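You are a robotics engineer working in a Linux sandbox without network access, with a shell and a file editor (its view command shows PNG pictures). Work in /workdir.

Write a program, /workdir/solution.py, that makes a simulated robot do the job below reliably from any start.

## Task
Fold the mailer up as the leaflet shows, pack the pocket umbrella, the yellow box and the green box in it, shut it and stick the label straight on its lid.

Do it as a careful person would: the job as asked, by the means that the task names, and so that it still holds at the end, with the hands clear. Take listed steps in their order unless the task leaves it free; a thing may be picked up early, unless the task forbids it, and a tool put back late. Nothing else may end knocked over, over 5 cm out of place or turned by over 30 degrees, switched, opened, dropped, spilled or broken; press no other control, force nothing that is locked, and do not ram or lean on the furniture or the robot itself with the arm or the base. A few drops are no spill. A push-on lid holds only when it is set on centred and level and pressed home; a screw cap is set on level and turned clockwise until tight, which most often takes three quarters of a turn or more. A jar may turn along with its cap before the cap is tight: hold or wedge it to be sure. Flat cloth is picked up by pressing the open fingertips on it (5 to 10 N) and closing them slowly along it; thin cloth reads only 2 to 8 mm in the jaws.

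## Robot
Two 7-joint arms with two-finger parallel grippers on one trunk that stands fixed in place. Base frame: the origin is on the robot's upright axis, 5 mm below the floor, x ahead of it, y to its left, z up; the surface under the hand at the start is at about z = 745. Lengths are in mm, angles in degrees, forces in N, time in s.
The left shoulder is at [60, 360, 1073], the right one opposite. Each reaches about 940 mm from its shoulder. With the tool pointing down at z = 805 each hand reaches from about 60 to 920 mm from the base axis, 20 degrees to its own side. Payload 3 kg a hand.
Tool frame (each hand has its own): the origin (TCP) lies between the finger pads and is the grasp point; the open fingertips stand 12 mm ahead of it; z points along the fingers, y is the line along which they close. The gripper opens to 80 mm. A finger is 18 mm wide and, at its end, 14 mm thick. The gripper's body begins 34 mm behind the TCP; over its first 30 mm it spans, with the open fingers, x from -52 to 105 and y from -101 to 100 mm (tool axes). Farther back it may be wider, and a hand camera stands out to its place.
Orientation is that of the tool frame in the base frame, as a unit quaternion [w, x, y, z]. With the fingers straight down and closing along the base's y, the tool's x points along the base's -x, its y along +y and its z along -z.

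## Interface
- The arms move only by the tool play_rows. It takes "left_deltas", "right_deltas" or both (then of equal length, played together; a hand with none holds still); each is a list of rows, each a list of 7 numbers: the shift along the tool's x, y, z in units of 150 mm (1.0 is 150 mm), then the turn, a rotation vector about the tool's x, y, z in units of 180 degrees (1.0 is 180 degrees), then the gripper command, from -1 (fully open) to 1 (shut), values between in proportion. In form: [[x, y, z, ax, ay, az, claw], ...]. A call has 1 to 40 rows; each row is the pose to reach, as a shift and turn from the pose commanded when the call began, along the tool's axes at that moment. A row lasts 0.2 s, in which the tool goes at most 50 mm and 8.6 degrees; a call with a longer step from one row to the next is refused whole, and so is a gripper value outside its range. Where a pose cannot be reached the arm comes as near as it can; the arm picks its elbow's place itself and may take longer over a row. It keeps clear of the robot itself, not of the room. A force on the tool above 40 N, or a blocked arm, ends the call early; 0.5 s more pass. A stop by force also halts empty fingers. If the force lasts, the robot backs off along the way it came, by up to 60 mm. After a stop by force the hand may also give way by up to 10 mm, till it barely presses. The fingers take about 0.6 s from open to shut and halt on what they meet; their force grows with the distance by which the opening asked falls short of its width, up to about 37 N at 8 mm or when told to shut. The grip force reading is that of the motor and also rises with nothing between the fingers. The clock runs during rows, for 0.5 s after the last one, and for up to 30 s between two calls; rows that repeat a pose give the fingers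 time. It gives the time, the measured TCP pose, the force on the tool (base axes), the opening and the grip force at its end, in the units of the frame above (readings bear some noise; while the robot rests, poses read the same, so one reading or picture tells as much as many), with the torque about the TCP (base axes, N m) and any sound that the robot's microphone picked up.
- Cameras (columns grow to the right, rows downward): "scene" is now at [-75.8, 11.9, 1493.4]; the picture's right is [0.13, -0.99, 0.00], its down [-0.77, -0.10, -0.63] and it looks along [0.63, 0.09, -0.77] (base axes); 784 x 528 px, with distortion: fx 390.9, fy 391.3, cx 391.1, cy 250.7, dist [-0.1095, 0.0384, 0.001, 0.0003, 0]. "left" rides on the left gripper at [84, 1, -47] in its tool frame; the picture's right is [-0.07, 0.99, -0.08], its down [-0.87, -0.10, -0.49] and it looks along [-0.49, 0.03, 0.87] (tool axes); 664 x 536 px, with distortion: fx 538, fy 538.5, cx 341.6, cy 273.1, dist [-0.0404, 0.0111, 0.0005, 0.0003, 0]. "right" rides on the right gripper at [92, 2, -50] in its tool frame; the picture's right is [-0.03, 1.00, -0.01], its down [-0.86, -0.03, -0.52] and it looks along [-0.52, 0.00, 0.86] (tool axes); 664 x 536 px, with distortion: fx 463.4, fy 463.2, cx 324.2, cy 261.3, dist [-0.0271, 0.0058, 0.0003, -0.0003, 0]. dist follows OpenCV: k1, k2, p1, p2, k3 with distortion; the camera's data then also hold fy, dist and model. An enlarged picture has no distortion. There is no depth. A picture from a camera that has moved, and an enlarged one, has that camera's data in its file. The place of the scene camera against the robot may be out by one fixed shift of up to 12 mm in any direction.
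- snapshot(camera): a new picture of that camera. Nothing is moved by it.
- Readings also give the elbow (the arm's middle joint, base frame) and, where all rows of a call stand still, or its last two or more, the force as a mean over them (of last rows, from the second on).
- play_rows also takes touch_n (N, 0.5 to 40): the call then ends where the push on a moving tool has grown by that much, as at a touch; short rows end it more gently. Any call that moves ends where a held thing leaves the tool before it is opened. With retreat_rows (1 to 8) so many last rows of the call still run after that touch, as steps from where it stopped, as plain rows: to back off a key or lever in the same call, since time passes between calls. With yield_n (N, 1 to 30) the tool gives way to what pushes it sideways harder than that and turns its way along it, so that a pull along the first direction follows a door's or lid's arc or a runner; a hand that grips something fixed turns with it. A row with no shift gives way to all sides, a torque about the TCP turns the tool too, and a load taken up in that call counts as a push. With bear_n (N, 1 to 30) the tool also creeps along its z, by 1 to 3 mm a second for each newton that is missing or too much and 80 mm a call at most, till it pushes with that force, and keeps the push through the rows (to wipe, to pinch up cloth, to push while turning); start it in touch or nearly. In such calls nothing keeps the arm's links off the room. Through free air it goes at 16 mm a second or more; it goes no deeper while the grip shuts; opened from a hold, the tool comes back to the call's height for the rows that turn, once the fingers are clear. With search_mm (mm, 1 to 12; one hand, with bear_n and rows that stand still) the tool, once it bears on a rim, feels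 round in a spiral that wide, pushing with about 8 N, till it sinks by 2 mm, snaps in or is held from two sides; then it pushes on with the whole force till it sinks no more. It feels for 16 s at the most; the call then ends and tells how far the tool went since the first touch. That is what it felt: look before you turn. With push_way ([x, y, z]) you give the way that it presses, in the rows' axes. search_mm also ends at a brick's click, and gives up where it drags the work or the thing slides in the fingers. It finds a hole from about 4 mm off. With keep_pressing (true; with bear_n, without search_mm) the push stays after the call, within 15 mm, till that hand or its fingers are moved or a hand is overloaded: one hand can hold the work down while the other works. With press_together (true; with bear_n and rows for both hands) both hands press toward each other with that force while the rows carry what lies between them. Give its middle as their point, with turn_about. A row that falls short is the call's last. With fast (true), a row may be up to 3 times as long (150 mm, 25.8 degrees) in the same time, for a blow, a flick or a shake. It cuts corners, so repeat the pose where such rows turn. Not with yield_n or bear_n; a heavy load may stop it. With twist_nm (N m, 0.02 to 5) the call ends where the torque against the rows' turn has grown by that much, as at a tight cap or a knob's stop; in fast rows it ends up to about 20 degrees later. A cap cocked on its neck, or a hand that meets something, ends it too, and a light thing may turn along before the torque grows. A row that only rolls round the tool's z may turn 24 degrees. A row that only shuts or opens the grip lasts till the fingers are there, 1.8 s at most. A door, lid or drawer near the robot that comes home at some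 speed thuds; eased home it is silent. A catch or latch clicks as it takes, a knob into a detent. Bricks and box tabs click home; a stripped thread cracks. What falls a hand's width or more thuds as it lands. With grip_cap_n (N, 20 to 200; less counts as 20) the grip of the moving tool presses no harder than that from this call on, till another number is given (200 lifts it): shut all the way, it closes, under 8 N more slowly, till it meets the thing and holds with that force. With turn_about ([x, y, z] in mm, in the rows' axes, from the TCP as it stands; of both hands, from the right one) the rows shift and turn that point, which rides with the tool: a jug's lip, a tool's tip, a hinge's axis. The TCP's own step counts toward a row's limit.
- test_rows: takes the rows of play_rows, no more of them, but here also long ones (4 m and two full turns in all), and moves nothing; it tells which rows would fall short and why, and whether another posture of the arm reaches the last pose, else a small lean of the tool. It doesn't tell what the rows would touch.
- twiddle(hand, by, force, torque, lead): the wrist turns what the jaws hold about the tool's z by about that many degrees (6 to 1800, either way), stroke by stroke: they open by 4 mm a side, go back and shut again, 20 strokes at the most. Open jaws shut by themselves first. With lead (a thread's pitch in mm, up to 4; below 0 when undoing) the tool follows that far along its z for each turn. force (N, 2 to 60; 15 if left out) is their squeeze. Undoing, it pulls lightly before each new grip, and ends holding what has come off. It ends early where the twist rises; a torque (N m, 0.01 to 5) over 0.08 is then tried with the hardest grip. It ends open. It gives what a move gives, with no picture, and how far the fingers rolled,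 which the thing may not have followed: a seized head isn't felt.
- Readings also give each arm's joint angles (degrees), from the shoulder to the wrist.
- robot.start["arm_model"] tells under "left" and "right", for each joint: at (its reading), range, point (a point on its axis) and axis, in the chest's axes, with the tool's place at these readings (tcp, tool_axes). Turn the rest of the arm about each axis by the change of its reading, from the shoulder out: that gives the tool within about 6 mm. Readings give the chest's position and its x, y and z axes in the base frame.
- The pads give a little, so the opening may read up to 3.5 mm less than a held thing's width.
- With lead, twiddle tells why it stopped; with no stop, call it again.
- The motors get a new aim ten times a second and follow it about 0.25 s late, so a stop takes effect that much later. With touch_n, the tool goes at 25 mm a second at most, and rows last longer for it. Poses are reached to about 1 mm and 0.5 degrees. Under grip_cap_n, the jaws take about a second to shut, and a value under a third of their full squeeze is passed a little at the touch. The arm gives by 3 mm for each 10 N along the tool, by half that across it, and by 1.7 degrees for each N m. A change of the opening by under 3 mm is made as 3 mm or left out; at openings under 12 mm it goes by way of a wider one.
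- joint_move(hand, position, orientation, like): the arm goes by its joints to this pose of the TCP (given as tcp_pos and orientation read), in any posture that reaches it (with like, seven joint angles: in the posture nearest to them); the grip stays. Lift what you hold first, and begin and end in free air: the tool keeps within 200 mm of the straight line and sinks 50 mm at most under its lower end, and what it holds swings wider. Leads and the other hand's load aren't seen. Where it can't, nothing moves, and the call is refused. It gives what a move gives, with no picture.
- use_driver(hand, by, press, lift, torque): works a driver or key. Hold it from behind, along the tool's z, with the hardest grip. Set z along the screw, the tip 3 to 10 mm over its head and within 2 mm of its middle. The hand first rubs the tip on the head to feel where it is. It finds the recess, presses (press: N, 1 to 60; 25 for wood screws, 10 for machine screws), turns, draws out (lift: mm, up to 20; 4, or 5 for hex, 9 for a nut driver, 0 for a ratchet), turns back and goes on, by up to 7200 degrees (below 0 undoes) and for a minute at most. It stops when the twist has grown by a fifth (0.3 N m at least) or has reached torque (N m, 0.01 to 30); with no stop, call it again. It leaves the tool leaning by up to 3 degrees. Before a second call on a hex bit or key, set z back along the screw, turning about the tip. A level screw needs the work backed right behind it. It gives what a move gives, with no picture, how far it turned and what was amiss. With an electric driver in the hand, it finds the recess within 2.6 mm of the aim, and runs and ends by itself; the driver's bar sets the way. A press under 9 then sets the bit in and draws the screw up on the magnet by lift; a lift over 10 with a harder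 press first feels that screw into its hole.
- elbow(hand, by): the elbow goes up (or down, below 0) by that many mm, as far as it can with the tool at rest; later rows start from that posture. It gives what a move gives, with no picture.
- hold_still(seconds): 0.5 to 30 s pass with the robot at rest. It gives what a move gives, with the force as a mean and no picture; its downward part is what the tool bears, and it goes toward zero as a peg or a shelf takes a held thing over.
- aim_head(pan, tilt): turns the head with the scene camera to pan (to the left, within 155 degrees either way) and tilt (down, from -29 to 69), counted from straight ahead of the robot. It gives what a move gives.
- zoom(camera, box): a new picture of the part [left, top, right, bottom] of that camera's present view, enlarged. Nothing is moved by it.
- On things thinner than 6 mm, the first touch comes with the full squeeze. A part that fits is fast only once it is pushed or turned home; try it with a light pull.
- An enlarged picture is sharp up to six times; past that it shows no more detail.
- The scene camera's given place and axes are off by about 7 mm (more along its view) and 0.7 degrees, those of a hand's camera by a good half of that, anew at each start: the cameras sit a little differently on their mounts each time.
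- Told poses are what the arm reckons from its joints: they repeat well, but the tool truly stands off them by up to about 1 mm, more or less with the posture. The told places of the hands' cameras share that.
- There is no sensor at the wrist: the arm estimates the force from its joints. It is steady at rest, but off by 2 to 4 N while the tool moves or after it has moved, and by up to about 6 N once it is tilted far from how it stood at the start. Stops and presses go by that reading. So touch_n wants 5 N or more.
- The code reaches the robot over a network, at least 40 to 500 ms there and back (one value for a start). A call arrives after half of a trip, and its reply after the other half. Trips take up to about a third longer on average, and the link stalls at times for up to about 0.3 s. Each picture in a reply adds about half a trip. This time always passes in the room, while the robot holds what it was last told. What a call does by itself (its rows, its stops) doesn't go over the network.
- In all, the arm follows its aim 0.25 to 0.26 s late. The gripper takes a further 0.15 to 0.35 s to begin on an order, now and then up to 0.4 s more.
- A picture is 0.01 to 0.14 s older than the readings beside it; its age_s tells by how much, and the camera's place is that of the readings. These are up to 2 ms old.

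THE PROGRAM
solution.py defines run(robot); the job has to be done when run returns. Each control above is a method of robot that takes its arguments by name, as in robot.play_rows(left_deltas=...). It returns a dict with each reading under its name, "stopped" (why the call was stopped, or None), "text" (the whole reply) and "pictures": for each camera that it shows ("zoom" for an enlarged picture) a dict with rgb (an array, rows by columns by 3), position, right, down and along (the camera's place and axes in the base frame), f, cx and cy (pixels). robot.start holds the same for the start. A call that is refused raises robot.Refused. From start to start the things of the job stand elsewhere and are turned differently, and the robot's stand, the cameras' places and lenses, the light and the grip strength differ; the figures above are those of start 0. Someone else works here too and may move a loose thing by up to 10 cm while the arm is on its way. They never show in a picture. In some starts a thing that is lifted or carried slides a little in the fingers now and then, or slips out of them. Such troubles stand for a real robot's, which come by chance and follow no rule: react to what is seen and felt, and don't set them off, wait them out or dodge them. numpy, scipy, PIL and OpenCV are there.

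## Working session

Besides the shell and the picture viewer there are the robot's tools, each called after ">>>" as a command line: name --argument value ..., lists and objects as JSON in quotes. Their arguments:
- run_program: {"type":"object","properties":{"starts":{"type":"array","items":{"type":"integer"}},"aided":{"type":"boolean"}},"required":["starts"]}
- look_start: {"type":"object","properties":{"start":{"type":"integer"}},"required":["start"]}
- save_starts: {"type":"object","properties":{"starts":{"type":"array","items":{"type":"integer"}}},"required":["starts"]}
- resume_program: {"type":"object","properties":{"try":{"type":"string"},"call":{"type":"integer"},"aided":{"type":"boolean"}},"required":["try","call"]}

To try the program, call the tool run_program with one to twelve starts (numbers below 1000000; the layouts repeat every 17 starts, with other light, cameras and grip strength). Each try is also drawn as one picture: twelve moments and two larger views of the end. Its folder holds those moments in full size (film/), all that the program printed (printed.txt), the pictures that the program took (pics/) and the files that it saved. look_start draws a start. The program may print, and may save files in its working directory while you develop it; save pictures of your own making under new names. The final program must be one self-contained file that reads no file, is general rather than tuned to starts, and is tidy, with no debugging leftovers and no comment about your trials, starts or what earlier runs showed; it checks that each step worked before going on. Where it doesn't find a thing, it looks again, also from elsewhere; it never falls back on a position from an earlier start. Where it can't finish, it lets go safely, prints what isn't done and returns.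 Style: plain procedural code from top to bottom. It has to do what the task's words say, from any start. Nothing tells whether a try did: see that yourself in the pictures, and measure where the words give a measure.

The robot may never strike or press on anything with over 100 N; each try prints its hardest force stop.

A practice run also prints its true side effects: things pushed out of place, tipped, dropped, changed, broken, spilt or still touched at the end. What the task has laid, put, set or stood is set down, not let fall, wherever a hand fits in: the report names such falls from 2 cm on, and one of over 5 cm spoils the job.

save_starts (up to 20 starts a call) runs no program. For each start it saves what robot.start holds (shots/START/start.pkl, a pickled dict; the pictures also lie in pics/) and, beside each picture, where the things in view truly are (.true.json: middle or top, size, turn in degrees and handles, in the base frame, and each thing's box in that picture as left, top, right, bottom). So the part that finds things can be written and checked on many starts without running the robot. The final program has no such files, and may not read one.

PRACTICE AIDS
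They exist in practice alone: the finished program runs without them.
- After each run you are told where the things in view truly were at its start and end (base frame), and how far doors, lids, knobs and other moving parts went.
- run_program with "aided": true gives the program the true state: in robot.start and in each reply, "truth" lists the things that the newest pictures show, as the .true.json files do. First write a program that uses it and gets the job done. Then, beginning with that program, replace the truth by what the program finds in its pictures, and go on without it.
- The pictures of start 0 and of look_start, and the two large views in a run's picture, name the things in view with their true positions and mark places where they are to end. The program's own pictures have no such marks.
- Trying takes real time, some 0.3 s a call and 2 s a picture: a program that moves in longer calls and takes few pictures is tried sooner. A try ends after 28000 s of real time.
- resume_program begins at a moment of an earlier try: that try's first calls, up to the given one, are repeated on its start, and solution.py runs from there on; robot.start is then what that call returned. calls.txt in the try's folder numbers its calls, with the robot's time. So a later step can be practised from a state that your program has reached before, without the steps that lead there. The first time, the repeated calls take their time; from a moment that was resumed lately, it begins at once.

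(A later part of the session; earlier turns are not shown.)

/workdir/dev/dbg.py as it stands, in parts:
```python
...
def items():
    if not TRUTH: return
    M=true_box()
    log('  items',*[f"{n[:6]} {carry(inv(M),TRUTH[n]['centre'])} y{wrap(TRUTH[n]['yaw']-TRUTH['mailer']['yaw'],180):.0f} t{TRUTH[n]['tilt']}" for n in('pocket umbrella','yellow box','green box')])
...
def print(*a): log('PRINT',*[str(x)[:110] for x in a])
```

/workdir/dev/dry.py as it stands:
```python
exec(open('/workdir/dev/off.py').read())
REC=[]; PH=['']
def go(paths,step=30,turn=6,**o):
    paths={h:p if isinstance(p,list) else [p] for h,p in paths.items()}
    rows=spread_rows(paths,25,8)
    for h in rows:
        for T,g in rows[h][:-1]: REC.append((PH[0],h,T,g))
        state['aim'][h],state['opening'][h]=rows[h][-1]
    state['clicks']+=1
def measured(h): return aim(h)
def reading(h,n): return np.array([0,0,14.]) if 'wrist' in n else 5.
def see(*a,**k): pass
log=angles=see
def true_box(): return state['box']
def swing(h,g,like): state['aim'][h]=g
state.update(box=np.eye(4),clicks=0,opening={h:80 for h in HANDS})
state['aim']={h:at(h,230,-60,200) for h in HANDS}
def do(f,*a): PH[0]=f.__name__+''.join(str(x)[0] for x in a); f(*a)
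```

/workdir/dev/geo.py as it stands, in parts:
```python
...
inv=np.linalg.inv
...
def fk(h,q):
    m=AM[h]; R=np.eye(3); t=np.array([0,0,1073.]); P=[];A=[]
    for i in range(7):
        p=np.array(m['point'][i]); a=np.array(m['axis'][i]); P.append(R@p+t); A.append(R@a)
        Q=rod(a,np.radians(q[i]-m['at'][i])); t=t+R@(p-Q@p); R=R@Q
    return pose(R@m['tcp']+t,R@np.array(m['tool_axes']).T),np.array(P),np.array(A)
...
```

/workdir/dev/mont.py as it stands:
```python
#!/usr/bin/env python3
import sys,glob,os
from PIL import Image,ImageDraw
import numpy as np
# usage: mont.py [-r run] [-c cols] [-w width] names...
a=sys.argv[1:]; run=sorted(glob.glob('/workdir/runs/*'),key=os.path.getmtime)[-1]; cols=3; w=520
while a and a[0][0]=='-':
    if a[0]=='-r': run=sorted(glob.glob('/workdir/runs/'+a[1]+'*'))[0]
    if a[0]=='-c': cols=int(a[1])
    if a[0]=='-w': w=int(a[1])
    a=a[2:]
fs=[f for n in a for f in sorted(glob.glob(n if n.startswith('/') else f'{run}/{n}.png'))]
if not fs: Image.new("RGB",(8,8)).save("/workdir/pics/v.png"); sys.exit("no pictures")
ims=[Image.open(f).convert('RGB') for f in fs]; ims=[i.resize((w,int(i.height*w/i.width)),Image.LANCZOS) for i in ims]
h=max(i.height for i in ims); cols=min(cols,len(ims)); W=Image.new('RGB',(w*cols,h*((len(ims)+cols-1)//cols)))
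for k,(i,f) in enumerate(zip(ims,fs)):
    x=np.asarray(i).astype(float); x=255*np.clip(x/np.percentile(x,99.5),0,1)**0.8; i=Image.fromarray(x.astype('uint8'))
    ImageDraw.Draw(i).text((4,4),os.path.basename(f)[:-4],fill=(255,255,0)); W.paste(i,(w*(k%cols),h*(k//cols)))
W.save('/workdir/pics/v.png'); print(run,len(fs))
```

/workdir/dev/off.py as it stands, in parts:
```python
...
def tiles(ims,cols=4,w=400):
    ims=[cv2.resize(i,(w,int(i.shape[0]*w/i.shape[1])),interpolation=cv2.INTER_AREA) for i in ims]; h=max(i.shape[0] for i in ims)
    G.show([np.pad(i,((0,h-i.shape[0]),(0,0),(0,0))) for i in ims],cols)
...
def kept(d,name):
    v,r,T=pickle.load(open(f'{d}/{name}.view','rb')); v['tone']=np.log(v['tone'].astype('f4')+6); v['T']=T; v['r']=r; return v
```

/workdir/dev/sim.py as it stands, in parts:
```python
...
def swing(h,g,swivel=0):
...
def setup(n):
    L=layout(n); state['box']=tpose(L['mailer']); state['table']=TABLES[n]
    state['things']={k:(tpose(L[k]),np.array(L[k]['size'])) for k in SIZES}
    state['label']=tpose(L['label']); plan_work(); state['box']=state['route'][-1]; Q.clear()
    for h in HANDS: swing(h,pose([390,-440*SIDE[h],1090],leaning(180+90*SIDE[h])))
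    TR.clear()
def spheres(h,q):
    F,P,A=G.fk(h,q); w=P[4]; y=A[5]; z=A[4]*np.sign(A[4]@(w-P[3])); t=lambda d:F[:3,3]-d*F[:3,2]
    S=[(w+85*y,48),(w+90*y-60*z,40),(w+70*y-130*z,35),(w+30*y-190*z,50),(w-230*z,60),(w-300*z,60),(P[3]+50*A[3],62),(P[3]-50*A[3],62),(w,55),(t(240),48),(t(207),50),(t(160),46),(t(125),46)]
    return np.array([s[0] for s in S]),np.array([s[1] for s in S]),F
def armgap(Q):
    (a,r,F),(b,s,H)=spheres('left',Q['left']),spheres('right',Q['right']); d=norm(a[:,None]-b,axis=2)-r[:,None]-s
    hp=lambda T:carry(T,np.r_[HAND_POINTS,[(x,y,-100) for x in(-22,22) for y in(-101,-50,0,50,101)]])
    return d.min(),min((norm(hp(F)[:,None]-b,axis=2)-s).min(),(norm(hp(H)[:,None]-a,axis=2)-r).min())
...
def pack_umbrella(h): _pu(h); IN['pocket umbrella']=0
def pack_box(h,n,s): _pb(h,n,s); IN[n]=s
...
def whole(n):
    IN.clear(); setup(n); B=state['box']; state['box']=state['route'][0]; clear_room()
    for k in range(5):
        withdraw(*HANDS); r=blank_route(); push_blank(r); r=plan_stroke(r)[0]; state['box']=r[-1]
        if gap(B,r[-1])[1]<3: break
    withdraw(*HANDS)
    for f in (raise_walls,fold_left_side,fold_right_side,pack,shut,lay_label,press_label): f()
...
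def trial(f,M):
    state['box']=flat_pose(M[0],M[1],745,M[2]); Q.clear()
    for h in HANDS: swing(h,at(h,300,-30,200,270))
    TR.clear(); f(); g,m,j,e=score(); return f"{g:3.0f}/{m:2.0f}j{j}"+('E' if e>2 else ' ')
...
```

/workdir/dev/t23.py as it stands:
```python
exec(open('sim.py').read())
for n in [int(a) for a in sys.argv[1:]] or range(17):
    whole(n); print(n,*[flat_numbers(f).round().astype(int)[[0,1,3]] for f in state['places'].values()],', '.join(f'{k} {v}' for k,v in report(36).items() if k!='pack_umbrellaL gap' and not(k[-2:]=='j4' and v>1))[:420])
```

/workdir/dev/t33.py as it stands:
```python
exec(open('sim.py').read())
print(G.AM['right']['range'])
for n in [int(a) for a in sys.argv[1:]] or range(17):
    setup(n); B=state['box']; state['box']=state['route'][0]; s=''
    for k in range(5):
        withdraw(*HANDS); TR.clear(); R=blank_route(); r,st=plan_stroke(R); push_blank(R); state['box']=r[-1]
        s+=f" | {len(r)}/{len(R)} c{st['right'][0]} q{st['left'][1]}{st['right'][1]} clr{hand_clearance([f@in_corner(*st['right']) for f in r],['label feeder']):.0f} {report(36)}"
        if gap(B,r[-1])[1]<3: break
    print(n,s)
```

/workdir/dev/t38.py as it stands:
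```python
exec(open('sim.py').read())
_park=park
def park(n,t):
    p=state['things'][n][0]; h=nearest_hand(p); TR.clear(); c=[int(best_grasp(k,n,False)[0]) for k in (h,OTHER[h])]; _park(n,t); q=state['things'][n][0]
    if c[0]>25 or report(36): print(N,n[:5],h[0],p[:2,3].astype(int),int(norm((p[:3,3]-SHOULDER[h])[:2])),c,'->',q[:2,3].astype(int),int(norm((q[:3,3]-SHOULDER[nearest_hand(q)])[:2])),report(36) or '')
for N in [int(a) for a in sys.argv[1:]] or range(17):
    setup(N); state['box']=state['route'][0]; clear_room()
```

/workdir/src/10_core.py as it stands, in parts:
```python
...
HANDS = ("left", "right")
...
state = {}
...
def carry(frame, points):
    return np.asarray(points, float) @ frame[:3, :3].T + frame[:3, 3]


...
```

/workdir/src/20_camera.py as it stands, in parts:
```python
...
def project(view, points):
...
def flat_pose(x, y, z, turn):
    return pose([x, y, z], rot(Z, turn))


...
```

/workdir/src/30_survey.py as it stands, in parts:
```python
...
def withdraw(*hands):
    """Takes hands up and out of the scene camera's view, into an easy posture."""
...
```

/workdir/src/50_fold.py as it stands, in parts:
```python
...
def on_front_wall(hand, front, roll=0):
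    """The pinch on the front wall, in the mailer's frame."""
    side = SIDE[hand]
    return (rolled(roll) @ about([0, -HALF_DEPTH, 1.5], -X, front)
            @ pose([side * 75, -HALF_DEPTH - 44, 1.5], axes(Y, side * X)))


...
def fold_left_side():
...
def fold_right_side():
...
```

>>> run_program --starts '[10,11,12,13,14,15]' --aided true

```text
start 10: the program ran to its end; ended at 308 s after 154 calls; force stops 0; side effects: um box front is still touched; um box right front ear is still touched; picture: runs/111_start10/film.png
truly, at the start (base frame, mm): mailer middle [406.0, 46.0, 748.0], turned -75.0 degrees; pocket umbrella middle [410.0, 414.0, 760.0], turned -107.0 degrees; mailer inside top [410.0, 47.0, 750.0], turned -75.0 degrees; yellow box middle [516.0, 348.0, 758.0], turned 144.0 degrees; green box middle [302.0, -269.0, 759.0], turned -22.0 degrees; label middle [381.0, -331.0, 822.0], turned -113.0 degrees; label feeder middle [416.0, -346.0, 784.0], turned -113.0 degrees; mailer right inner wall middle [458.0, -143.0, 748.0], turned to 0.0 degrees (shut 90.0, open 0.0); mailer right back ear middle [526.0, -53.0, 748.0], turned to 0.0 degrees (shut 90.0, open 0.0); mailer right wall top middle [450.0, -113.0, 748.0], turned to 0.0 degrees (shut 90.0, open 0.0); mailer right lid wing middle [611.0, -15.0, 748.0], turned to 0.0 degrees (shut 90.0, open 0.0); mailer right outer wall middle [441.0, -81.0, 748.0], turned to 0.0 degrees (shut 90.0, open 0.0); mailer left lid wing middle [550.0, 204.0, 748.0], turned to 0.0 degrees (shut 90.0, open 0.0); leaflet middle [836.0, 6.0, 879.0], turned -97.0 degrees; mailer left back ear middle [458.0, 193.0, 748.0], turned to 0.0 degrees (shut 90.0, open 0.0); mailer left inner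 wall middle [354.0, 236.0, 748.0], turned to 0.0 degrees (shut 90.0, open 0.0)
truly, at the end (base frame, mm): mailer middle [531.0, 38.0, 749.0], turned -85.0 degrees; pocket umbrella middle [410.0, 414.0, 760.0], turned -107.0 degrees; mailer inside top [535.0, 38.0, 750.0], turned -85.0 degrees; yellow box middle [566.0, 439.0, 758.0], turned 145.0 degrees; green box middle [665.0, 365.0, 759.0], turned -18.0 degrees; label middle [381.0, -331.0, 822.0], turned -113.0 degrees; mailer right front ear middle [493.0, -45.0, 778.0], turned to 139.1 degrees (shut 90.0, open 0.0); mailer front wall middle [468.0, 32.0, 778.0], turned to 86.7 degrees (shut 90.0, open 0.0); mailer left outer wall middle [518.0, 166.0, 763.0], turned to 29.2 degrees (shut 90.0, open 0.0); mailer right outer wall middle [543.0, -94.0, 749.0], turned to 0.5 degrees (shut 90.0, open 0.0); mailer left wall top middle [516.0, 194.0, 779.0], turned to 1.2 degrees (shut 90.0, open 0.0); mailer right wall top middle [546.0, -126.0, 749.0], turned to 1.2 degrees (shut 90.0, open 0.0); mailer left inner wall middle [513.0, 221.0, 795.0], turned to 1.3 degrees (shut 90.0, open 0.0); mailer right inner wall middle [549.0, -158.0, 750.0], turned to 0.0 degrees (shut 90.0, open 0.0); mailer back wall middle [611.0, 46.0, 770.0], turned to 48.6 degrees (shut 90.0, open 0.0); mailer left lid wing middle [661.0, 164.0, 837.0], turned to 0.2 degrees (shut 90.0, open 0.0)
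truly, parts that move: mailer right inner wall turns from 90 (shut) to 0 (open) degrees: 0 at the start, 0 to 0 on the way, 0 at the end; mailer right back ear turns from 90 (shut) to 0 (open) degrees: 0 at the start, 0 to 157.8 on the way, 81 at the end; mailer right wall top turns from 90 (shut) to 0 (open) degrees: 0 at the start, 0 to 2.7 on the way, 1.2 at the end; mailer right lid wing turns from 90 (shut) to 0 (open) degrees: 0 at the start, 0 to 0.3 on the way, 0.3 at the end; mailer right outer wall turns from 90 (shut) to 0 (open) degrees: 0 at the start, -0.1 to 2.4 on the way, 0.5 at the end; mailer left lid wing turns from 90 (shut) to 0 (open) degrees: 0 at the start, 0 to 0.2 on the way, 0.2 at the end; mailer left back ear turns from 90 (shut) to 0 (open) degrees: 0 at the start, 0 to 157.9 on the way, 81.5 at the end; mailer left inner wall turns from 90 (shut) to 0 (open) degrees: 0 at the start, 0 to 6.2 on the way, 1.3 at the end

start 11: the program ran to its end; ended at 328 s after 150 calls; force stops 1, the hardest at 70 N; side effects: um box front is still touched; um box left back ear is still touched; picture: runs/111_start11/film.png
truly, at the start (base frame, mm): mailer middle [467.0, 166.0, 743.0], turned -2.0 degrees; pocket umbrella middle [528.0, 591.0, 754.0], turned 119.0 degrees; mailer inside top [467.0, 170.0, 744.0], turned -2.0 degrees; green box middle [323.0, -83.0, 753.0], turned -81.0 degrees; label middle [490.0, -182.0, 816.0], turned -85.0 degrees; mailer front wall middle [464.0, 76.0, 743.0], turned to 0.0 degrees (shut 90.0, open 0.0); mailer tuck flap middle [476.0, 431.0, 743.0], turned to -0.0 degrees (shut 90.0, open 0.0); mailer right front ear middle [591.0, 73.0, 743.0], turned to -0.0 degrees (shut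 90.0, open 0.0); label feeder middle [527.0, -179.0, 779.0], turned -85.0 degrees; mailer lid middle [473.0, 346.0, 743.0], turned to -0.0 degrees (shut 90.0, open 0.0); mailer left front ear middle [337.0, 81.0, 743.0], turned to -0.0 degrees (shut 90.0, open 0.0); mailer left lid wing middle [360.0, 351.0, 743.0], turned to 0.0 degrees (shut 90.0, open 0.0); mailer right lid wing middle [587.0, 343.0, 743.0], turned to 0.0 degrees (shut 90.0, open 0.0); mailer right outer wall middle [600.0, 162.0, 743.0], turned to 0.0 degrees (shut 90.0, open 0.0); mailer right wall top middle [632.0, 161.0, 743.0], turned to 0.0 degrees (shut 90.0, open 0.0); mailer left outer wall middle [335.0, 171.0, 743.0], turned to 0.0 degrees (shut 90.0, open 0.0)
truly, at the end (base frame, mm): mailer middle [475.0, 197.0, 744.0], turned -100.0 degrees; pocket umbrella middle [565.0, 644.0, 754.0], turned 119.0 degrees; mailer inside top [479.0, 196.0, 745.0], turned -100.0 degrees; yellow box middle [287.0, 550.0, 753.0], turned -53.0 degrees; green box middle [746.0, -195.0, 753.0], turned -80.0 degrees; label middle [490.0, -182.0, 816.0], turned -85.0 degrees; mailer left back ear middle [559.0, 260.0, 772.0], turned to 148.0 degrees (shut 90.0, open 0.0); mailer right front ear middle [393.0, 82.0, 773.0], turned to 0.4 degrees (shut 90.0, open 0.0); mailer front wall middle [414.0, 207.0, 774.0], turned to 87.9 degrees (shut 90.0, open 0.0); mailer left outer wall middle [498.0, 327.0, 744.0], turned to 0.1 degrees (shut 90.0, open 0.0); mailer back wall middle [557.0, 183.0, 763.0], turned to 44.9 degrees (shut 90.0, open 0.0); mailer right outer wall middle [453.0, 66.0, 744.0], turned to 0.4 degrees (shut 90.0, open 0.0); mailer left wall top middle [503.0, 359.0, 744.0], turned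 to 0.0 degrees (shut 90.0, open 0.0); mailer right wall top middle [447.0, 34.0, 744.0], turned to 0.0 degrees (shut 90.0, open 0.0); mailer left front ear middle [436.0, 333.0, 773.0], turned to 0.0 degrees (shut 90.0, open 0.0); mailer lid middle [620.0, 172.0, 824.0], turned to -0.3 degrees (shut 90.0, open 0.0)
truly, parts that move: mailer front wall turns from 90 (shut) to 0 (open) degrees: 0 at the start, 0 to 88.1 on the way, 87.9 at the end; mailer tuck flap turns from 90 (shut) to 0 (open) degrees: -0 at the start, -0 to -0 on the way, 0 at the end; mailer right front ear turns from 90 (shut) to 0 (open) degrees: -0 at the start, -0 to 0.4 on the way, 0.4 at the end; mailer lid turns from 90 (shut) to 0 (open) degrees: -0 at the start, -0.3 to 4.6 on the way, -0.3 at the end; mailer left front ear turns from 90 (shut) to 0 (open) degrees: -0 at the start, -0 to -0 on the way, 0 at the end; mailer left lid wing turns from 90 (shut) to 0 (open) degrees: 0 at the start, 0 to 0.2 on the way, 0.2 at the end; mailer right lid wing turns from 90 (shut) to 0 (open) degrees: 0 at the start, 0 to 0.5 on the way, 0.5 at the end; mailer right outer wall turns from 90 (shut) to 0 (open) degrees: 0 at the start, -0.3 to 0.7 on the way, 0.4 at the end

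start 12: the program ran to its end; ended at 381 s after 335 calls; force stops 23, the hardest at 100 N; side effects: none; picture: runs/111_start12/film.png
truly, at the start (base frame, mm): mailer middle [644.0, -81.0, 750.0], turned 69.0 degrees; pocket umbrella middle [554.0, 376.0, 762.0], turned -14.0 degrees; mailer inside top [640.0, -80.0, 752.0], turned 69.0 degrees; yellow box middle [574.0, 222.0, 760.0], turned 81.0 degrees; green box middle [447.0, -356.0, 760.0], turned -126.0 degrees; label middle [537.0, -423.0, 824.0], turned -80.0 degrees; mailer left back ear middle [516.0, -169.0, 750.0], turned to 0.0 degrees (shut 90.0, open 0.0); mailer right back ear middle [605.0, 69.0, 750.0], turned to 0.0 degrees (shut 90.0, open 0.0); mailer left inner wall middle [575.0, -265.0, 750.0], turned to 0.0 degrees (shut 90.0, open 0.0); mailer left wall top middle [586.0, -235.0, 750.0], turned to 0.0 degrees (shut 90.0, open 0.0); mailer right lid wing middle [514.0, 89.0, 750.0], turned to 0.0 degrees (shut 90.0, open 0.0); mailer left lid wing middle [435.0, -124.0, 750.0], turned to 0.0 degrees (shut 90.0, open 0.0); mailer left outer wall middle [598.0, -205.0, 750.0], turned to 0.0 degrees (shut 90.0, open 0.0); mailer right wall top middle [702.0, 73.0, 750.0], turned to 0.0 degrees (shut 90.0, open 0.0); mailer right inner wall middle [713.0, 103.0, 750.0], turned to 0.0 degrees (shut 90.0, open 0.0); label feeder middle [574.0, -416.0, 786.0], turned -80.0 degrees
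truly, at the end (base frame, mm): mailer middle [644.0, -81.0, 750.0], turned 69.0 degrees; pocket umbrella middle [554.0, 376.0, 762.0], turned -14.0 degrees; mailer inside top [640.0, -80.0, 752.0], turned 69.0 degrees; yellow box middle [574.0, 222.0, 760.0], turned 81.0 degrees; green box middle [478.0, -375.0, 760.0], turned -125.0 degrees; label middle [537.0, -423.0, 824.0], turned -80.0 degrees; label feeder middle [574.0, -416.0, 786.0], turned -80.0 degrees; mailer left inner wall middle [575.0, -265.0, 750.0], turned to -0.0 degrees (shut 90.0, open 0.0); mailer left wall top middle [586.0, -235.0, 750.0], turned to -0.0 degrees (shut 90.0, open 0.0)
truly, parts that move: mailer left back ear turns from 90 (shut) to 0 (open) degrees: 0 at the start, 0 to 0 on the way, 0 at the end; mailer right back ear turns from 90 (shut) to 0 (open) degrees: 0 at the start, 0 to 0 on the way, 0 at the end; mailer left inner wall turns from 90 (shut) to 0 (open) degrees: 0 at the start, 0 to 0 on the way, -0 at the end; mailer left wall top turns from 90 (shut) to 0 (open) degrees: 0 at the start, 0 to 0 on the way, -0 at the end; mailer right lid wing turns from 90 (shut) to 0 (open) degrees: 0 at the start, 0 to 0 on the way, 0 at the end; mailer left lid wing turns from 90 (shut) to 0 (open) degrees: 0 at the start, 0 to 0 on the way, 0 at the end; mailer left outer wall turns from 90 (shut) to 0 (open) degrees: 0 at the start, 0 to 0 on the way, 0 at the end; mailer right wall top turns from 90 (shut) to 0 (open) degrees: 0 at the start, 0 to 0 on the way, -0 at the end

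start 13: the program ran to its end; ended at 1002 s after 425 calls; force stops 0; side effects: none; picture: runs/111_start13/film.png
truly, at the start (base frame, mm): mailer middle [637.0, -44.0, 739.0], turned 141.0 degrees; pocket umbrella middle [770.0, 370.0, 750.0], turned 63.0 degrees; mailer inside top [634.0, -47.0, 741.0], turned 141.0 degrees; yellow box middle [581.0, -418.0, 748.0], turned 56.0 degrees; green box middle [634.0, 238.0, 750.0], turned -59.0 degrees; label middle [756.0, -347.0, 813.0], turned -80.0 degrees; mailer right inner wall middle [484.0, 79.0, 739.0], turned to 0.0 degrees (shut 90.0, open 0.0); mailer right front ear middle [594.0, 105.0, 739.0], turned to -0.0 degrees (shut 90.0, open 0.0); mailer right wall top middle [508.0, 59.0, 739.0], turned to 0.0 degrees (shut 90.0, open 0.0); mailer right outer wall middle [533.0, 39.0, 739.0], turned to 0.0 degrees (shut 90.0, open 0.0); mailer left lid wing middle [612.0, -256.0, 739.0], turned to 0.0 degrees (shut 90.0, open 0.0); mailer lid middle [524.0, -184.0, 739.0], turned to -0.0 degrees (shut 90.0, open 0.0); mailer left back ear middle [680.0, -193.0, 739.0], turned to 0.0 degrees (shut 90.0, open 0.0); mailer tuck flap middle [471.0, -250.0, 739.0], turned to -0.0 degrees (shut 90.0, open 0.0); mailer back wall middle [580.0, -115.0, 739.0], turned to -0.0 degrees (shut 90.0, open 0.0); mailer right back ear middle [482.0, -34.0, 739.0], turned to 0.0 degrees (shut 90.0, open 0.0)
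truly, at the end (base frame, mm): label middle [571.0, -28.0, 797.0], turned -90.0 degrees
truly, parts that move: mailer right inner wall turns from 90 (shut) to 0 (open) degrees: 0 at the start, 0 to 107.2 on the way, 89.8 at the end; mailer right front ear turns from 90 (shut) to 0 (open) degrees: -0 at the start, -0 to 157.5 on the way, 89.5 at the end; mailer right wall top turns from 90 (shut) to 0 (open) degrees: 0 at the start, 0 to 99.4 on the way, 89.5 at the end; mailer right outer wall turns from 90 (shut) to 0 (open) degrees: 0 at the start, -1.2 to 90.5 on the way, 89.5 at the end; mailer left lid wing turns from 90 (shut) to 0 (open) degrees: 0 at the start, -0.6 to 119.6 on the way, 88.9 at the end; mailer lid turns from 90 (shut) to 0 (open) degrees: -0 at the start, -27.6 to 91.5 on the way, 91.5 at the end; mailer left back ear turns from 90 (shut) to 0 (open) degrees: 0 at the start, 0 to 158.6 on the way, 89.5 at the end; mailer tuck flap turns from 90 (shut) to 0 (open) degrees: -0 at the start, -0.8 to 114 on the way, 88 at the end

start 14: the program ran to its end; ended at 894 s after 423 calls; force stops 0; side effects: none; picture: runs/111_start14/film.png
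truly, at the start (base frame, mm): mailer middle [429.0, -67.0, 748.0], turned -90.0 degrees; pocket umbrella middle [711.0, 260.0, 760.0], turned 83.0 degrees; mailer inside top [433.0, -67.0, 750.0], turned -90.0 degrees; yellow box middle [376.0, -401.0, 758.0], turned 104.0 degrees; green box middle [483.0, 343.0, 759.0], turned 50.0 degrees; label middle [503.0, -400.0, 822.0], turned -118.0 degrees; mailer right back ear middle [519.0, -194.0, 748.0], turned to 0.0 degrees (shut 90.0, open 0.0); label feeder middle [537.0, -418.0, 784.0], turned -118.0 degrees; mailer right inner wall middle [430.0, -264.0, 748.0], turned to 0.0 degrees (shut 90.0, open 0.0); mailer right wall top middle [430.0, -232.0, 748.0], turned to 0.0 degrees (shut 90.0, open 0.0); mailer right lid wing middle [610.0, -180.0, 748.0], turned to 0.0 degrees (shut 90.0, open 0.0); mailer right outer wall middle [430.0, -200.0, 748.0], turned to 0.0 degrees (shut 90.0, open 0.0); mailer back wall middle [520.0, -67.0, 748.0], turned to -0.0 degrees (shut 90.0, open 0.0); mailer right front ear middle [340.0, -195.0, 748.0], turned to -0.0 degrees (shut 90.0, open 0.0); mailer lid middle [609.0, -66.0, 748.0], turned to -0.0 degrees (shut 90.0, open 0.0); mailer left back ear middle [518.0, 60.0, 748.0], turned to 0.0 degrees (shut 90.0, open 0.0)
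truly, at the end (base frame, mm): mailer middle [517.0, 6.0, 748.0], turned -88.0 degrees; label middle [519.0, -20.0, 806.0], turned -89.0 degrees; label feeder middle [537.0, -418.0, 784.0], turned -118.0 degrees
truly, parts that move: mailer right back ear turns from 90 (shut) to 0 (open) degrees: 0 at the start, 0 to 159.7 on the way, 89.5 at the end; mailer right inner wall turns from 90 (shut) to 0 (open) degrees: 0 at the start, 0 to 108.4 on the way, 89.7 at the end; mailer right wall top turns from 90 (shut) to 0 (open) degrees: 0 at the start, 0 to 99.1 on the way, 89.6 at the end; mailer right lid wing turns from 90 (shut) to 0 (open) degrees: 0 at the start, 0 to 120.8 on the way, 88.9 at the end; mailer right outer wall turns from 90 (shut) to 0 (open) degrees: 0 at the start, -0.1 to 90.5 on the way, 89.5 at the end; mailer back wall turns from 90 (shut) to 0 (open) degrees: -0 at the start, -0 to 91.3 on the way, 90.7 at the end; mailer right front ear turns from 90 (shut) to 0 (open) degrees: -0 at the start, -0 to 155.6 on the way, 89.5 at the end; mailer lid turns from 90 (shut) to 0 (open) degrees: -0 at the start, -26.5 to 91.5 on the way, 91.5 at the end

start 15: the program ran to its end; ended at 841 s after 432 calls; force stops 0; side effects: none; picture: runs/111_start15/film.png
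truly, at the start (base frame, mm): mailer middle [533.0, 74.0, 734.0], turned -84.0 degrees; pocket umbrella middle [733.0, 348.0, 745.0], turned -75.0 degrees; mailer inside top [537.0, 74.0, 735.0], turned -84.0 degrees; yellow box middle [611.0, -193.0, 744.0], turned 61.0 degrees; green box middle [427.0, 300.0, 745.0], turned 76.0 degrees; label middle [691.0, -352.0, 807.0], turned -93.0 degrees; mailer left inner wall middle [512.0, 269.0, 734.0], turned to 0.0 degrees (shut 90.0, open 0.0); mailer left front ear middle [431.0, 191.0, 734.0], turned to -0.0 degrees (shut 90.0, open 0.0); mailer left wall top middle [515.0, 238.0, 734.0], turned to 0.0 degrees (shut 90.0, open 0.0); mailer left outer wall middle [519.0, 206.0, 734.0], turned to 0.0 degrees (shut 90.0, open 0.0); mailer left back ear middle [608.0, 210.0, 734.0], turned to 0.0 degrees (shut 90.0, open 0.0); mailer front wall middle [443.0, 64.0, 734.0], turned to 0.0 degrees (shut 90.0, open 0.0); mailer right inner wall middle [553.0, -122.0, 734.0], turned to 0.0 degrees (shut 90.0, open 0.0); mailer back wall middle [623.0, 83.0, 734.0], turned to -0.0 degrees (shut 90.0, open 0.0); mailer right wall top middle [550.0, -90.0, 734.0], turned to 0.0 degrees (shut 90.0, open 0.0); label feeder middle [728.0, -354.0, 770.0], turned -93.0 degrees
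truly, at the end (base frame, mm): label middle [513.0, -22.0, 791.0], turned -91.0 degrees
truly, parts that move: mailer left inner wall turns from 90 (shut) to 0 (open) degrees: 0 at the start, 0 to 107.1 on the way, 89.6 at the end; mailer left front ear turns from 90 (shut) to 0 (open) degrees: -0 at the start, -0 to 156.3 on the way, 89.5 at the end; mailer left wall top turns from 90 (shut) to 0 (open) degrees: 0 at the start, 0 to 99.2 on the way, 89.7 at the end; mailer left outer wall turns from 90 (shut) to 0 (open) degrees: 0 at the start, 0 to 90.5 on the way, 89.5 at the end; mailer left back ear turns from 90 (shut) to 0 (open) degrees: 0 at the start, 0 to 158.1 on the way, 89.5 at the end; mailer front wall turns from 90 (shut) to 0 (open) degrees: 0 at the start, 0 to 89.8 on the way, 89.4 at the end; mailer right inner wall turns from 90 (shut) to 0 (open) degrees: 0 at the start, 0 to 109.1 on the way, 90.2 at the end; mailer back wall turns from 90 (shut) to 0 (open) degrees: -0 at the start, -0 to 91.3 on the way, 90.7 at the end
```

```bash
cd /workdir; T=14 W=260 dev/lg
```

```text
/workdir/runs/111_start10
#31 cal [408.  47. -74.] 0 err [-0.6  2.1  0.3  0.9]
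[40 survey]  #51 park l e[86.3  0.4] F[ 0  1 -3] g23.5[  0  21   3 128  15  16 -33] stopped in row 33 (left hand): the held thing left ['heard: thud']
PRINT Trying again: the left arm stopped: stopped in row 33 (left hand): the held thing left the tool; the commanded
[89 clear_room] #93 blank [408.  47. -74.] 0.89 err [-0.6  2.1  0.3  0.9]
#106 blank [370.  65. -94.] 0.9 err [-0.9  1.7  0.3  0.3]
[106 turn_blank] [120 raise_walls]  #152 fold_ears r e[14.7  0.2] F[1 0 1] g59.8[ 36  25   1 132  -1  22 -46] stopped in row 20 (left hand): the arm was blocked 
EXC Trouble('the right arm stopped: stopped in row 20 (left hand): the arm was blocked (arm near the other arm); the commanded pose is now the measured one') [('run', 1717), ('steps', 1700), ('fold_left_side', 1257), ('fold_ears', 1137), ('move', 206)]
#154 pic 01exc f=86.7 feL=80.9 H1L=29.2 beR=81.0 feR=139.2 ('at', [0, 2, 0], 0)
/workdir/runs/111_start11
#29 cal [469. 167.  -2.] 0 err [ 1.7 -0.4  1.   0.5]
[44 survey] again green box
[85 clear_room] #89 blank [469. 167.  -1.] 0.92 err [ 1.8 -0.1  1.   0.5]
 #94 push_blank l e[30.9 11.7] F[-1  1  2] g0.0[  62   23  -37  162   94   14 -208] r e[53.5 11.7] F[0 2 1] g0.0[ 56  30 -10 132  18  17  80] stopped in row 29 (left hand): force at 70 N (the  
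#101 blank [390. 169. -48.] 0.86 err [1.  1.1 1.  0.9]
#114 blank [340. 124. -82.] 0.84 err [0.8 2.  1.  0.3]
#127 blank [336. 129. -86.] 0.87 err [0.7 1.9 1.  0. ]
[127 turn_blank] [141 raise_walls]  #148 fold_ears l e[10.4 11.3] F[2 2 2] g15.7[ 50  27 -33 137  55  22 -26] out of reach ['left hand out of reach, approached as far as the arm can: row 15 (row 15: the arm would meet the other arm; short by 5.0 mm and 6.0 deg
EXC Trouble('the left arm stopped: out of reach') [('run', 1717), ('steps', 1700), ('fold_left_side', 1252), ('fold_ears', 1135), ('move', 206)]
#150 pic 02exc b=45.2 f=87.9 beL=148.1 ('at', [-1, -1, 0], 1)
/workdir/runs/111_start12
 #284 take r e[24.3  5.1] F[1 2 4] g66.2[ -9   9   2 152 -66  12   2] stopped in row 2 (right hand): force at 56 N (the  
again green box
PRINT Trying again: the green box could not be taken up.
 #300 take r e[24.2  5.3] F[-1  1  3] g65.9[-12   9   4 153 -66  12   2] stopped in row 2 (right hand): force at 83 N (the  
again green box
 #308 take r e[23.9  4.7] F[2 2 1] g65.9[-11   9   3 152 -69  12   4] stopped in row 2 (right hand): force at 53 N (the  
again green box
 #316 take r e[24.5  5. ] F[2 0 2] g66.2[-13   9   6 152 -67  12   3] stopped in row 2 (right hand): force at 82 N (the  
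again green box
 #324 take r e[24.5  5. ] F[2 0 2] g67.0[-10   9   2 152 -66  11   2] stopped in row 2 (right hand): force at 91 N (the  
again green box
PRINT Trying again: the green box could not be taken up.
EXC Trouble('the green box could not be moved out of the way') [('run', 1717), ('steps', 1700), ('clear_room', 977)]
#335 pic 01exc  ('at', [1, 0, 0], 0)
/workdir/runs/111_start13
#31 cal [636. -44. 141.] 0 err [0.4 0.5 0.6 0.1]
[40 survey]  #51 park l e[105.1   0.4] F[2 0 1] g23.4[  7  31   1 119   0  29 -50] stopped in row 4 (left hand): the held thing left  
PRINT Trying again: the left arm stopped: stopped in row 4 (left hand): the held thing left the tool; the commanded 
[75 clear_room] #79 blank [637. -44. 141.] 0.86 err [0.1 0.3 0.6 0.1]
#92 blank [ 574.   14. -178.] 0.84 err [ 0.3  0.1  0.6 -0.2]
#106 blank [571.  69. -93.] 0.9 err [0.  0.7 0.6 0.3]
#119 blank [576.  69. -91.] 0.88 err [-0.   0.5  0.6  0.1]
[119 turn_blank] [133 raise_walls] [192 fold_left_side] [227 fold_right_side]   items pocket [ 0. 28. 15.] y1 t0 yellow [-50. -26.  13.] y0 t0 green  [ 45. -28.  15.] y0 t0
[304 pack] #366 locate [568.  -2. -89.] 0.55 err [0.1 0.2 0.6 0.3]
[366 shut] #372 label on box [348.2 182.   75.    9. ] 0 [812.0, 813.0] 0.89 err [-0.1 -1.   1.2  0.4]
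held 0.77 [-0.3  0.9 -0.   1.7]
[391 lay_label] #393 label on box [25.   1.6 59.  -1. ] 2 [795.0, 799.0] 1.0 err [-1.3  0.8  1.6 -0.9]
#423 label on box [26.   2.5 59.  -1. ] 2 [795.0, 799.0] 1.0 err [-1.9  0.6  1.6 -0.9]
[425 press_label] 
/workdir/runs/111_start14
#29 cal [429. -67. -90.] 0 err [ 0.4 -0.1 -0.5  0.2]
[38 survey] again pocket umbrella
[95 clear_room] #99 blank [429. -68. -90.] 0.8 err [ 0.6 -0.  -0.5  0.2]
#112 blank [421.  64. -95.] 0.88 err [-0.2 -0.4 -0.5  0.1]
[112 turn_blank] [126 raise_walls] [185 fold_left_side] [221 fold_right_side]   items pocket [-0.6 21.  16. ] y0 t0 yellow [-50.5 -27.1  14. ] y0 t0 green  [ 44.5 -27.8  15. ] y0 t0
[300 pack] #364 locate [517.   6. -88.] 0.54 err [ 0.4 -0.  -0.5 -0.1]
[364 shut] #370 label on box [405.3 -28.2  75.  -30. ] 0 [821.0, 823.0] 0.9 err [ 0.2 -1.4  2.6 -0.3]
held 0.59 [0.8 3.4 0.  1.8]
[389 lay_label] #391 label on box [26.1  1.1 59.  -1. ] 2 [804.0, 808.0] 1.0 err [-1.2  0.1  0.5 -1.5]
#421 label on box [26.1  1.1 59.  -1. ] 2 [804.0, 808.0] 1.0 err [-1.3  0.7  0.5 -1.6]
[423 press_label] 
/workdir/runs/111_start15
#31 cal [532.  74. -84.] 0 err [-0.6 -0.8 -0.1 -0.1]
[40 survey] [70 clear_room] #74 blank [532.  75. -84.] 0.92 err [-0.6 -0.7 -0.1 -0. ]
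#87 blank [492.  70. -86.] 0.77 err [-0.9 -0.2 -0.1  0.2]
#100 blank [491.  71. -86.] 0.77 err [-0.8 -1.  -0.1 -0. ]
#113 blank [490.  71. -86.] 0.79 err [-1.  -1.  -0.1  0. ]
[113 turn_blank] [129 raise_walls] [188 fold_left_side] [223 fold_right_side] again yellow box
  items pocket [-2. 27. 16.] y0 t0 yellow [-48. -29.  15.] y1 t0 green  [ 45. -30.  16.] y-2 t0
[311 pack] #373 locate [511.   3. -90.] 0.54 err [-0.2 -0.9  0.9  0.3]
[373 shut] #379 label on box [355. 179.  75.  -3.] 0 [807.0, 808.0] 0.8 err [-0.5 -0.3  0.3  0.1]
held 0.75 [-1.9 -0.2 -0.   1.3]
[398 lay_label] #400 label on box [25.  1. 59. -1.] 2 [790.0, 793.0] 1.0 err [-1.5  0.7  1.9 -1.2]
#430 label on box [25.  1. 59. -1.] 2 [789.0, 793.0] 1.0 err [-1.6  0.9  1.9 -1.3]
[432 press_label] 
```

```bash
cd /workdir; head -14 runs/111_start12/log.txt | cut -c1-200; R=/workdir/runs/111_start12/pics; dev/mont.py -c 4 -w 350 $(ls $R/0[4-9]*_right.png | head -6) /workdir/runs/111_start10/01exc0.png /workdir/runs/111_start11/02exc0.png
```

```text
#29 cal [644. -82.  69.] 0 err [-1.3  0.   1.   0.2]
[38 survey]  #48 take r e[1.9 0.1] F[2 2 2] g21.6[  -7   17    1  149 -110   11   49] stopped in row 1 (right hand): force at 40 N (the  
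again green box
again green box
again green box
again green box
PRINT Trying again: the green box could not be taken up.
again green box
again green box
 #116 take r e[24.2  4.7] F[2 1 1] g65.9[-11   9   4 152 -68  12   4] stopped in row 2 (right hand): force at 88 N (the  
again green box
 #124 take r e[24.4  4.7] F[3 1 1] g66.2[-12   9   5 152 -68  11   3] stopped in row 2 (right hand): force at 74 N (the  
again green box
PRINT Trying again: the green box could not be taken up.
/workdir/runs/111_start13 8
```

View /workdir/pics/v.png

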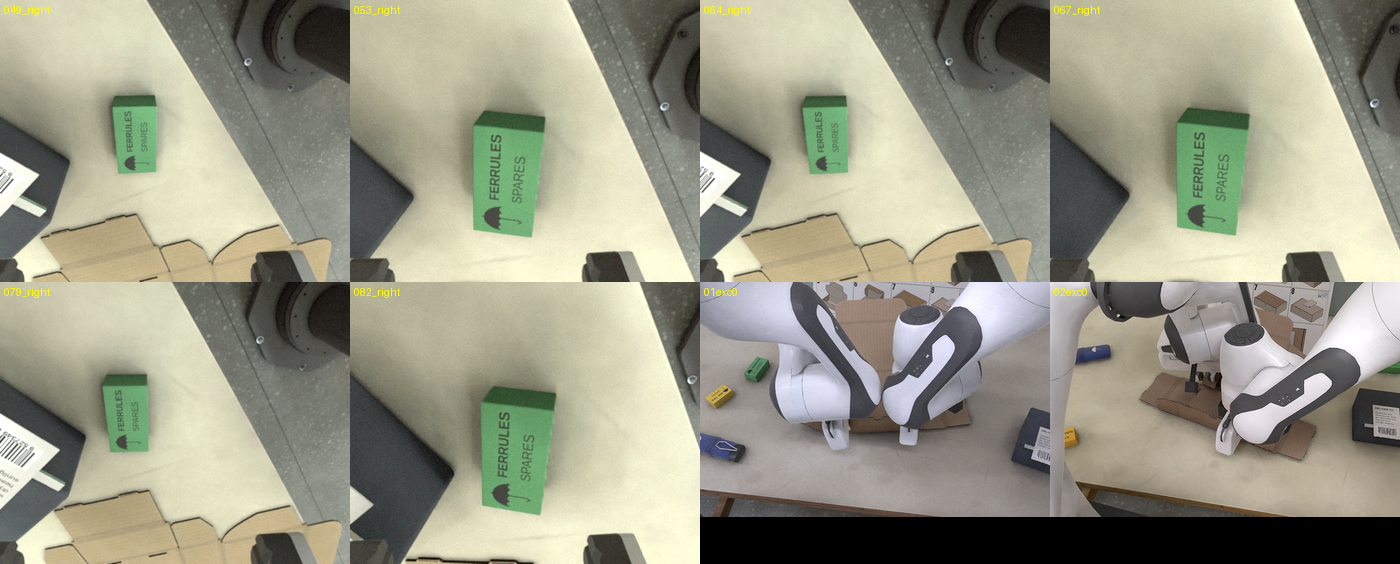

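```bash
cd /workdir/dev; cat > t36.py <<'E'
exec(open('sim.py').read())
for d,k in (('111_start10','01exc0'),('111_start11','02exc0'),('110_start11','01exc0'),('110_start3','01straddle0'),('110_start9','01straddle0'),('110_start7','01straddle0')):
    v=kept('/workdir/runs/'+d,k); q={h:np.array(v['r'][h+'_joint angles']) for h in HANDS}
    (a,r,F),(b,s,H)=spheres('left',q['left']),spheres('right',q['right']); D=norm(a[:,None]-b,axis=2)-r[:,None]-s; i,j=np.unravel_index(D.argmin(),D.shape)
    print(d,*q.values(),round(D.min()),i,j,a[i].round(),b[j].round())
whole(10); T=[t for t in TR if t[0]=='fold_earsR']
for t in T[-14::2]: print(*[x.astype(int) for x in t[1].values()],carry(inv(t[3]),G.fk('right',t[1]['right'])[0][:3,3]).round(),round(armgap(t[1])[0]))
E
python3 t36.py; sed -n '/^def ik/,/^def margin/p' geo.py | head -30
```

```text
111_start10 [ 23.   20.6  11.8 144.8  32.7   6.7 -83.4] [ 36.6  25.6   1.  132.2  -1.4  22.1 -46.3] 78 8 0 [360. 150. 992.] [349. -30. 998.]
111_start11 [ 50.1  27.7 -33.5 137.   55.2  22.5 -26.4] [ 33.   37.3  21.7 114.3 -24.7  32.7  -8.6] 14 8 10 [450. 241. 997.] [401. 133. 996.]
110_start11 [ 48.   26.9 -31.8 137.5  54.2  21.5 -26.7] [ 21.2  42.3  34.3 112.3 -38.4  37.4   0.2] 14 8 10 [449. 245. 997.] [401. 137. 995.]
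110_start3 [ 42.4  19.6 -12.3 146.1  13.6  13.8 -72.4] [ 32.3  29.3   5.1 131.8  -5.2  19.7 -63. ] 98 10 10 [455. 154. 996.] [467. -41. 972.]
110_start9 [ 27.2  19.2  -8.7 147.6  11.9  12.2 -82.7] [ 37.9  37.3   4.9 116.1  -4.9  27.6 -58.6] 98 10 10 [480. 239. 993.] [492.  43. 968.]
110_start7 [ 42.8  21.5  -8.5 141.2   7.3  16.2 -62.1] [ 26.2  26.    5.8 137.7  -5.8  17.5 -67.6] 98 10 10 [457. 102. 999.] [469. -95. 975.]
[ 20  20  13 145  30   6 -81] [ 34  11   0 150   0  17 -49] [ 140. -128.   72.] 157
[ 20  20  13 145  30   6 -81] [ 33  17   0 147   0  14 -50] [ 143. -111.   44.] 149
[ 20  20  13 145  30   6 -81] [ 31  21   0 140   0  18 -52] [137. -71.  44.] 131
[ 20  20  13 145  30   6 -81] [ 35  25   0 133   0  21 -48] [ 89. -57.  44.] 90
[ 20  20  13 145  30   6 -81] [ 38  24   0 133   0  21 -44] [ 64. -75.  44.] 73
[ 20  20  13 145  30   6 -81] [ 37  17   0 132   0  29 -46] [ 66. -62. 100.] 84
[ 20  20  13 145  30   6 -81] [ 35  11  -2 138   1  29 -39] [122. -62. 120.] 130
def ik(h,T,q0=None,n=60,pull=0.0):
    lo,hi=np.array(AM[h]['range']).T; q=np.array(AM[h]['at'] if q0 is None else q0,float)
    for k in range(n):
        F,P,A=fk(h,q); e=np.r_[(T[:3,3]-F[:3,3])/300,Rot.from_matrix(T[:3,:3]@F[:3,:3].T).as_rotvec()]
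        if np.linalg.norm(e)<1e-3 and k: break
        J=np.vstack([np.cross(A,F[:3,3]-P).T/300,A.T]); w=np.ones(7)
        for _ in range(2):
            Jw=J*w; dq=w*(Jw.T@np.linalg.solve(Jw@Jw.T+1e-3*np.eye(6),e))
            w=np.where(((q>=hi-1)&(dq>0))|((q<=lo+1)&(dq<0)),0,w)
            if w.all(): break
        dq=np.degrees(dq); q=np.clip(q+dq*min(1,15/max(1e-9,np.abs(dq).max())),lo+1,hi-1)
    return q,np.linalg.norm(e)*300
def follow(h,Ts,q=None):
    q=np.array(AM[h]['at'] if q is None else q,float); out=[]
    for T in Ts:
        A=fk(h,q)[0]; n=int(max(np.linalg.norm(A[:3,3]-T[:3,3])/60,np.degrees(Rot.from_matrix(A[:3,:3].T@T[:3,:3]).magnitude())/12))+1
        for j in range(n): q,e=ik(h,between(A,T,(j+1)/n),q,25)
        out.append((q,e))
    return out
def margin(h,q):
```

```bash
cd /workdir/dev; sed -i "s/w=P\[4\]; y=A\[5\];/w=P[4]; y=A[5]*SIDE[h];/" sim.py; cat > t36.py <<'E'
exec(open('sim.py').read())
ims=[]
for d,k in (('111_start10','01exc0'),('111_start11','02exc0'),('110_start11','01exc0'),('110_start3','01straddle0'),('110_start9','01straddle0'),('110_start7','01straddle0')):
    v=kept('/workdir/runs/'+d,k); q={h:np.array(v['r'][h+'_joint angles']) for h in HANDS}
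    (a,r,F),(b,s,H)=spheres('left',q['left']),spheres('right',q['right']); D=norm(a[:,None]-b,axis=2)-r[:,None]-s; i,j=np.unravel_index(D.argmin(),D.shape)
    print(d,round(D.min()),i,j); im=rgb(v)
    for p,R in zip(np.r_[a,b],np.r_[r,s]): cv2.circle(im,tuple(project(v,p).astype(int).tolist()),int(R*v['focal'][0]/max(carry(inv(v['pose']),p)[2],50)),(255,0,0),1)
    ims.append(im)
tiles(ims[:2],2,600)
E
python3 t36.py
```

```text
111_start10 2 0 0
111_start11 -5 1 9
110_start11 -5 1 9
110_start3 42 0 0
110_start9 34 0 0
110_start7 53 0 0
```

View /workdir/pics/v.png

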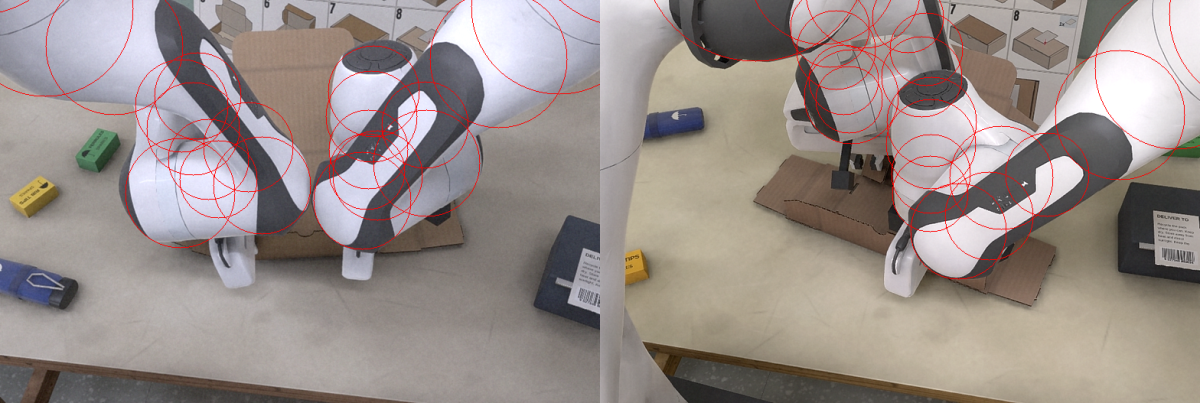

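```bash
cd /workdir/dev; cat > t35.py <<'E'
exec(open('sim.py').read())
setup(0)
def fold():
    B=state['box']; state['places']={'folding':B,'packing':B}; swing('right',state['box']@on_front_wall('right',90),-20); fold_left_side(); fold_right_side()
def packl(): setup0(); pack_umbrella('left'); withdraw(*HANDS); pack_box('right','yellow box',-1); withdraw(*HANDS); pack_box('left','green box',1)
def packr(): setup0(); state['things']['pocket umbrella']=flat_pose(500,-450,745,0),np.array([145,43,25]); pack_umbrella('right')
def setup0(): state['things']=dict(TH)
TH=dict(state['things'])
def line(f,M):
    t=trial(f,M); g={}
    for x in TR: g[x[0]]=min(g.get(x[0],99),*armgap(x[1]))
    return f"{M} {t} "+' '.join(f'{k}={v:.0f}' for k,v in g.items() if v<25)
if __name__=='__main__':
  for name in sys.argv[1:]:
    for M in ([(520,0,-90),(526,38,-85),(514,38,-100),(573,5,-90),(529,79,-90),(518,100,-95),(544,163,-90),(474,197,-100)] if name=='fold' else [(517,0,-90),(503,26,-90),(573,-5,-90),(518,80,-90),(497,159,-90)]): print(name,line(globals()[name],M))
E
sed -i 's/report(36)/report(15)/' t23.py t38.py t33.py; (python3 t35.py fold lay_label > o1 &  python3 t35.py shut packl packr > o2; wait); cat o1 o2
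```

```text
fold (520, 0, -90)   1/17j4  fold_earsL=5 take_front_wallL=12 leave_front_wallR=12 fold_earsR=1
fold (526, 38, -85)  -2/14j4  fold_earsL=-2 take_front_wallL=4 leave_front_wallR=4 fold_earsR=0
fold (514, 38, -100) -17/16j4  fold_earsL=-13 take_front_wallL=24 leave_front_wallR=23 fold_earsR=-17
fold (573, 5, -90)   5/25j4  fold_earsL=5 take_front_wallL=10 leave_front_wallR=10 fold_earsR=9
fold (529, 79, -90) -16/12j4  fold_earsL=-8 take_front_wallL=7 leave_front_wallR=7 fold_earsR=-16
fold (518, 100, -95) -25/11j4  fold_earsL=-17 take_front_wallL=16 leave_front_wallR=15 fold_earsR=-25
fold (544, 163, -90) -25/11j4  fold_earsL=-20 take_front_wallL=11 leave_front_wallR=10 fold_earsR=-25
fold (474, 197, -100) -39/ 2j4  fold_earsL=-39 take_front_wallL=-20 leave_front_wallR=-23 fold_earsR=-34 fold_left_sideL=12 roll_sideL=15 lock_sideL=20
lay_label (517, 0, -90)  54/22j4  dabL=23 feelL=21
lay_label (503, 26, -90)  43/21j4  dabL=23 feelL=21
lay_label (573, -5, -90)  58/22j4  dabL=23 feelL=20
lay_label (518, 80, -90)  29/22j4  dabL=23 feelL=20
lay_label (497, 159, -90)  11/20j4  lay_labelR=24 lay_labelL=23 dabL=16 feelL=11
shut (517, 0, -90)  16/20j7  crease_wingsLR=16
shut (503, 26, -90)  20/19j4  crease_wingsLR=20
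shut (573, -5, -90)  12/22j4  crease_wingsLR=12
shut (518, 80, -90)  21/20j5  crease_wingsLR=21
shut (497, 159, -90)  30/11j5  
packl (517, 0, -90)  30/ 5j7  
packl (503, 26, -90)  30/ 5j7  
packl (573, -5, -90)  28/ 5j7  
packl (518, 80, -90)  28/ 5j7  
packl (497, 159, -90)  28/ 5j7  
packr (517, 0, -90)  30/21j4  
packr (503, 26, -90)  32/19j4  
packr (573, -5, -90)  28/23j4  
packr (518, 80, -90)  32/21j4  
packr (497, 159, -90)  35/18j4  
```

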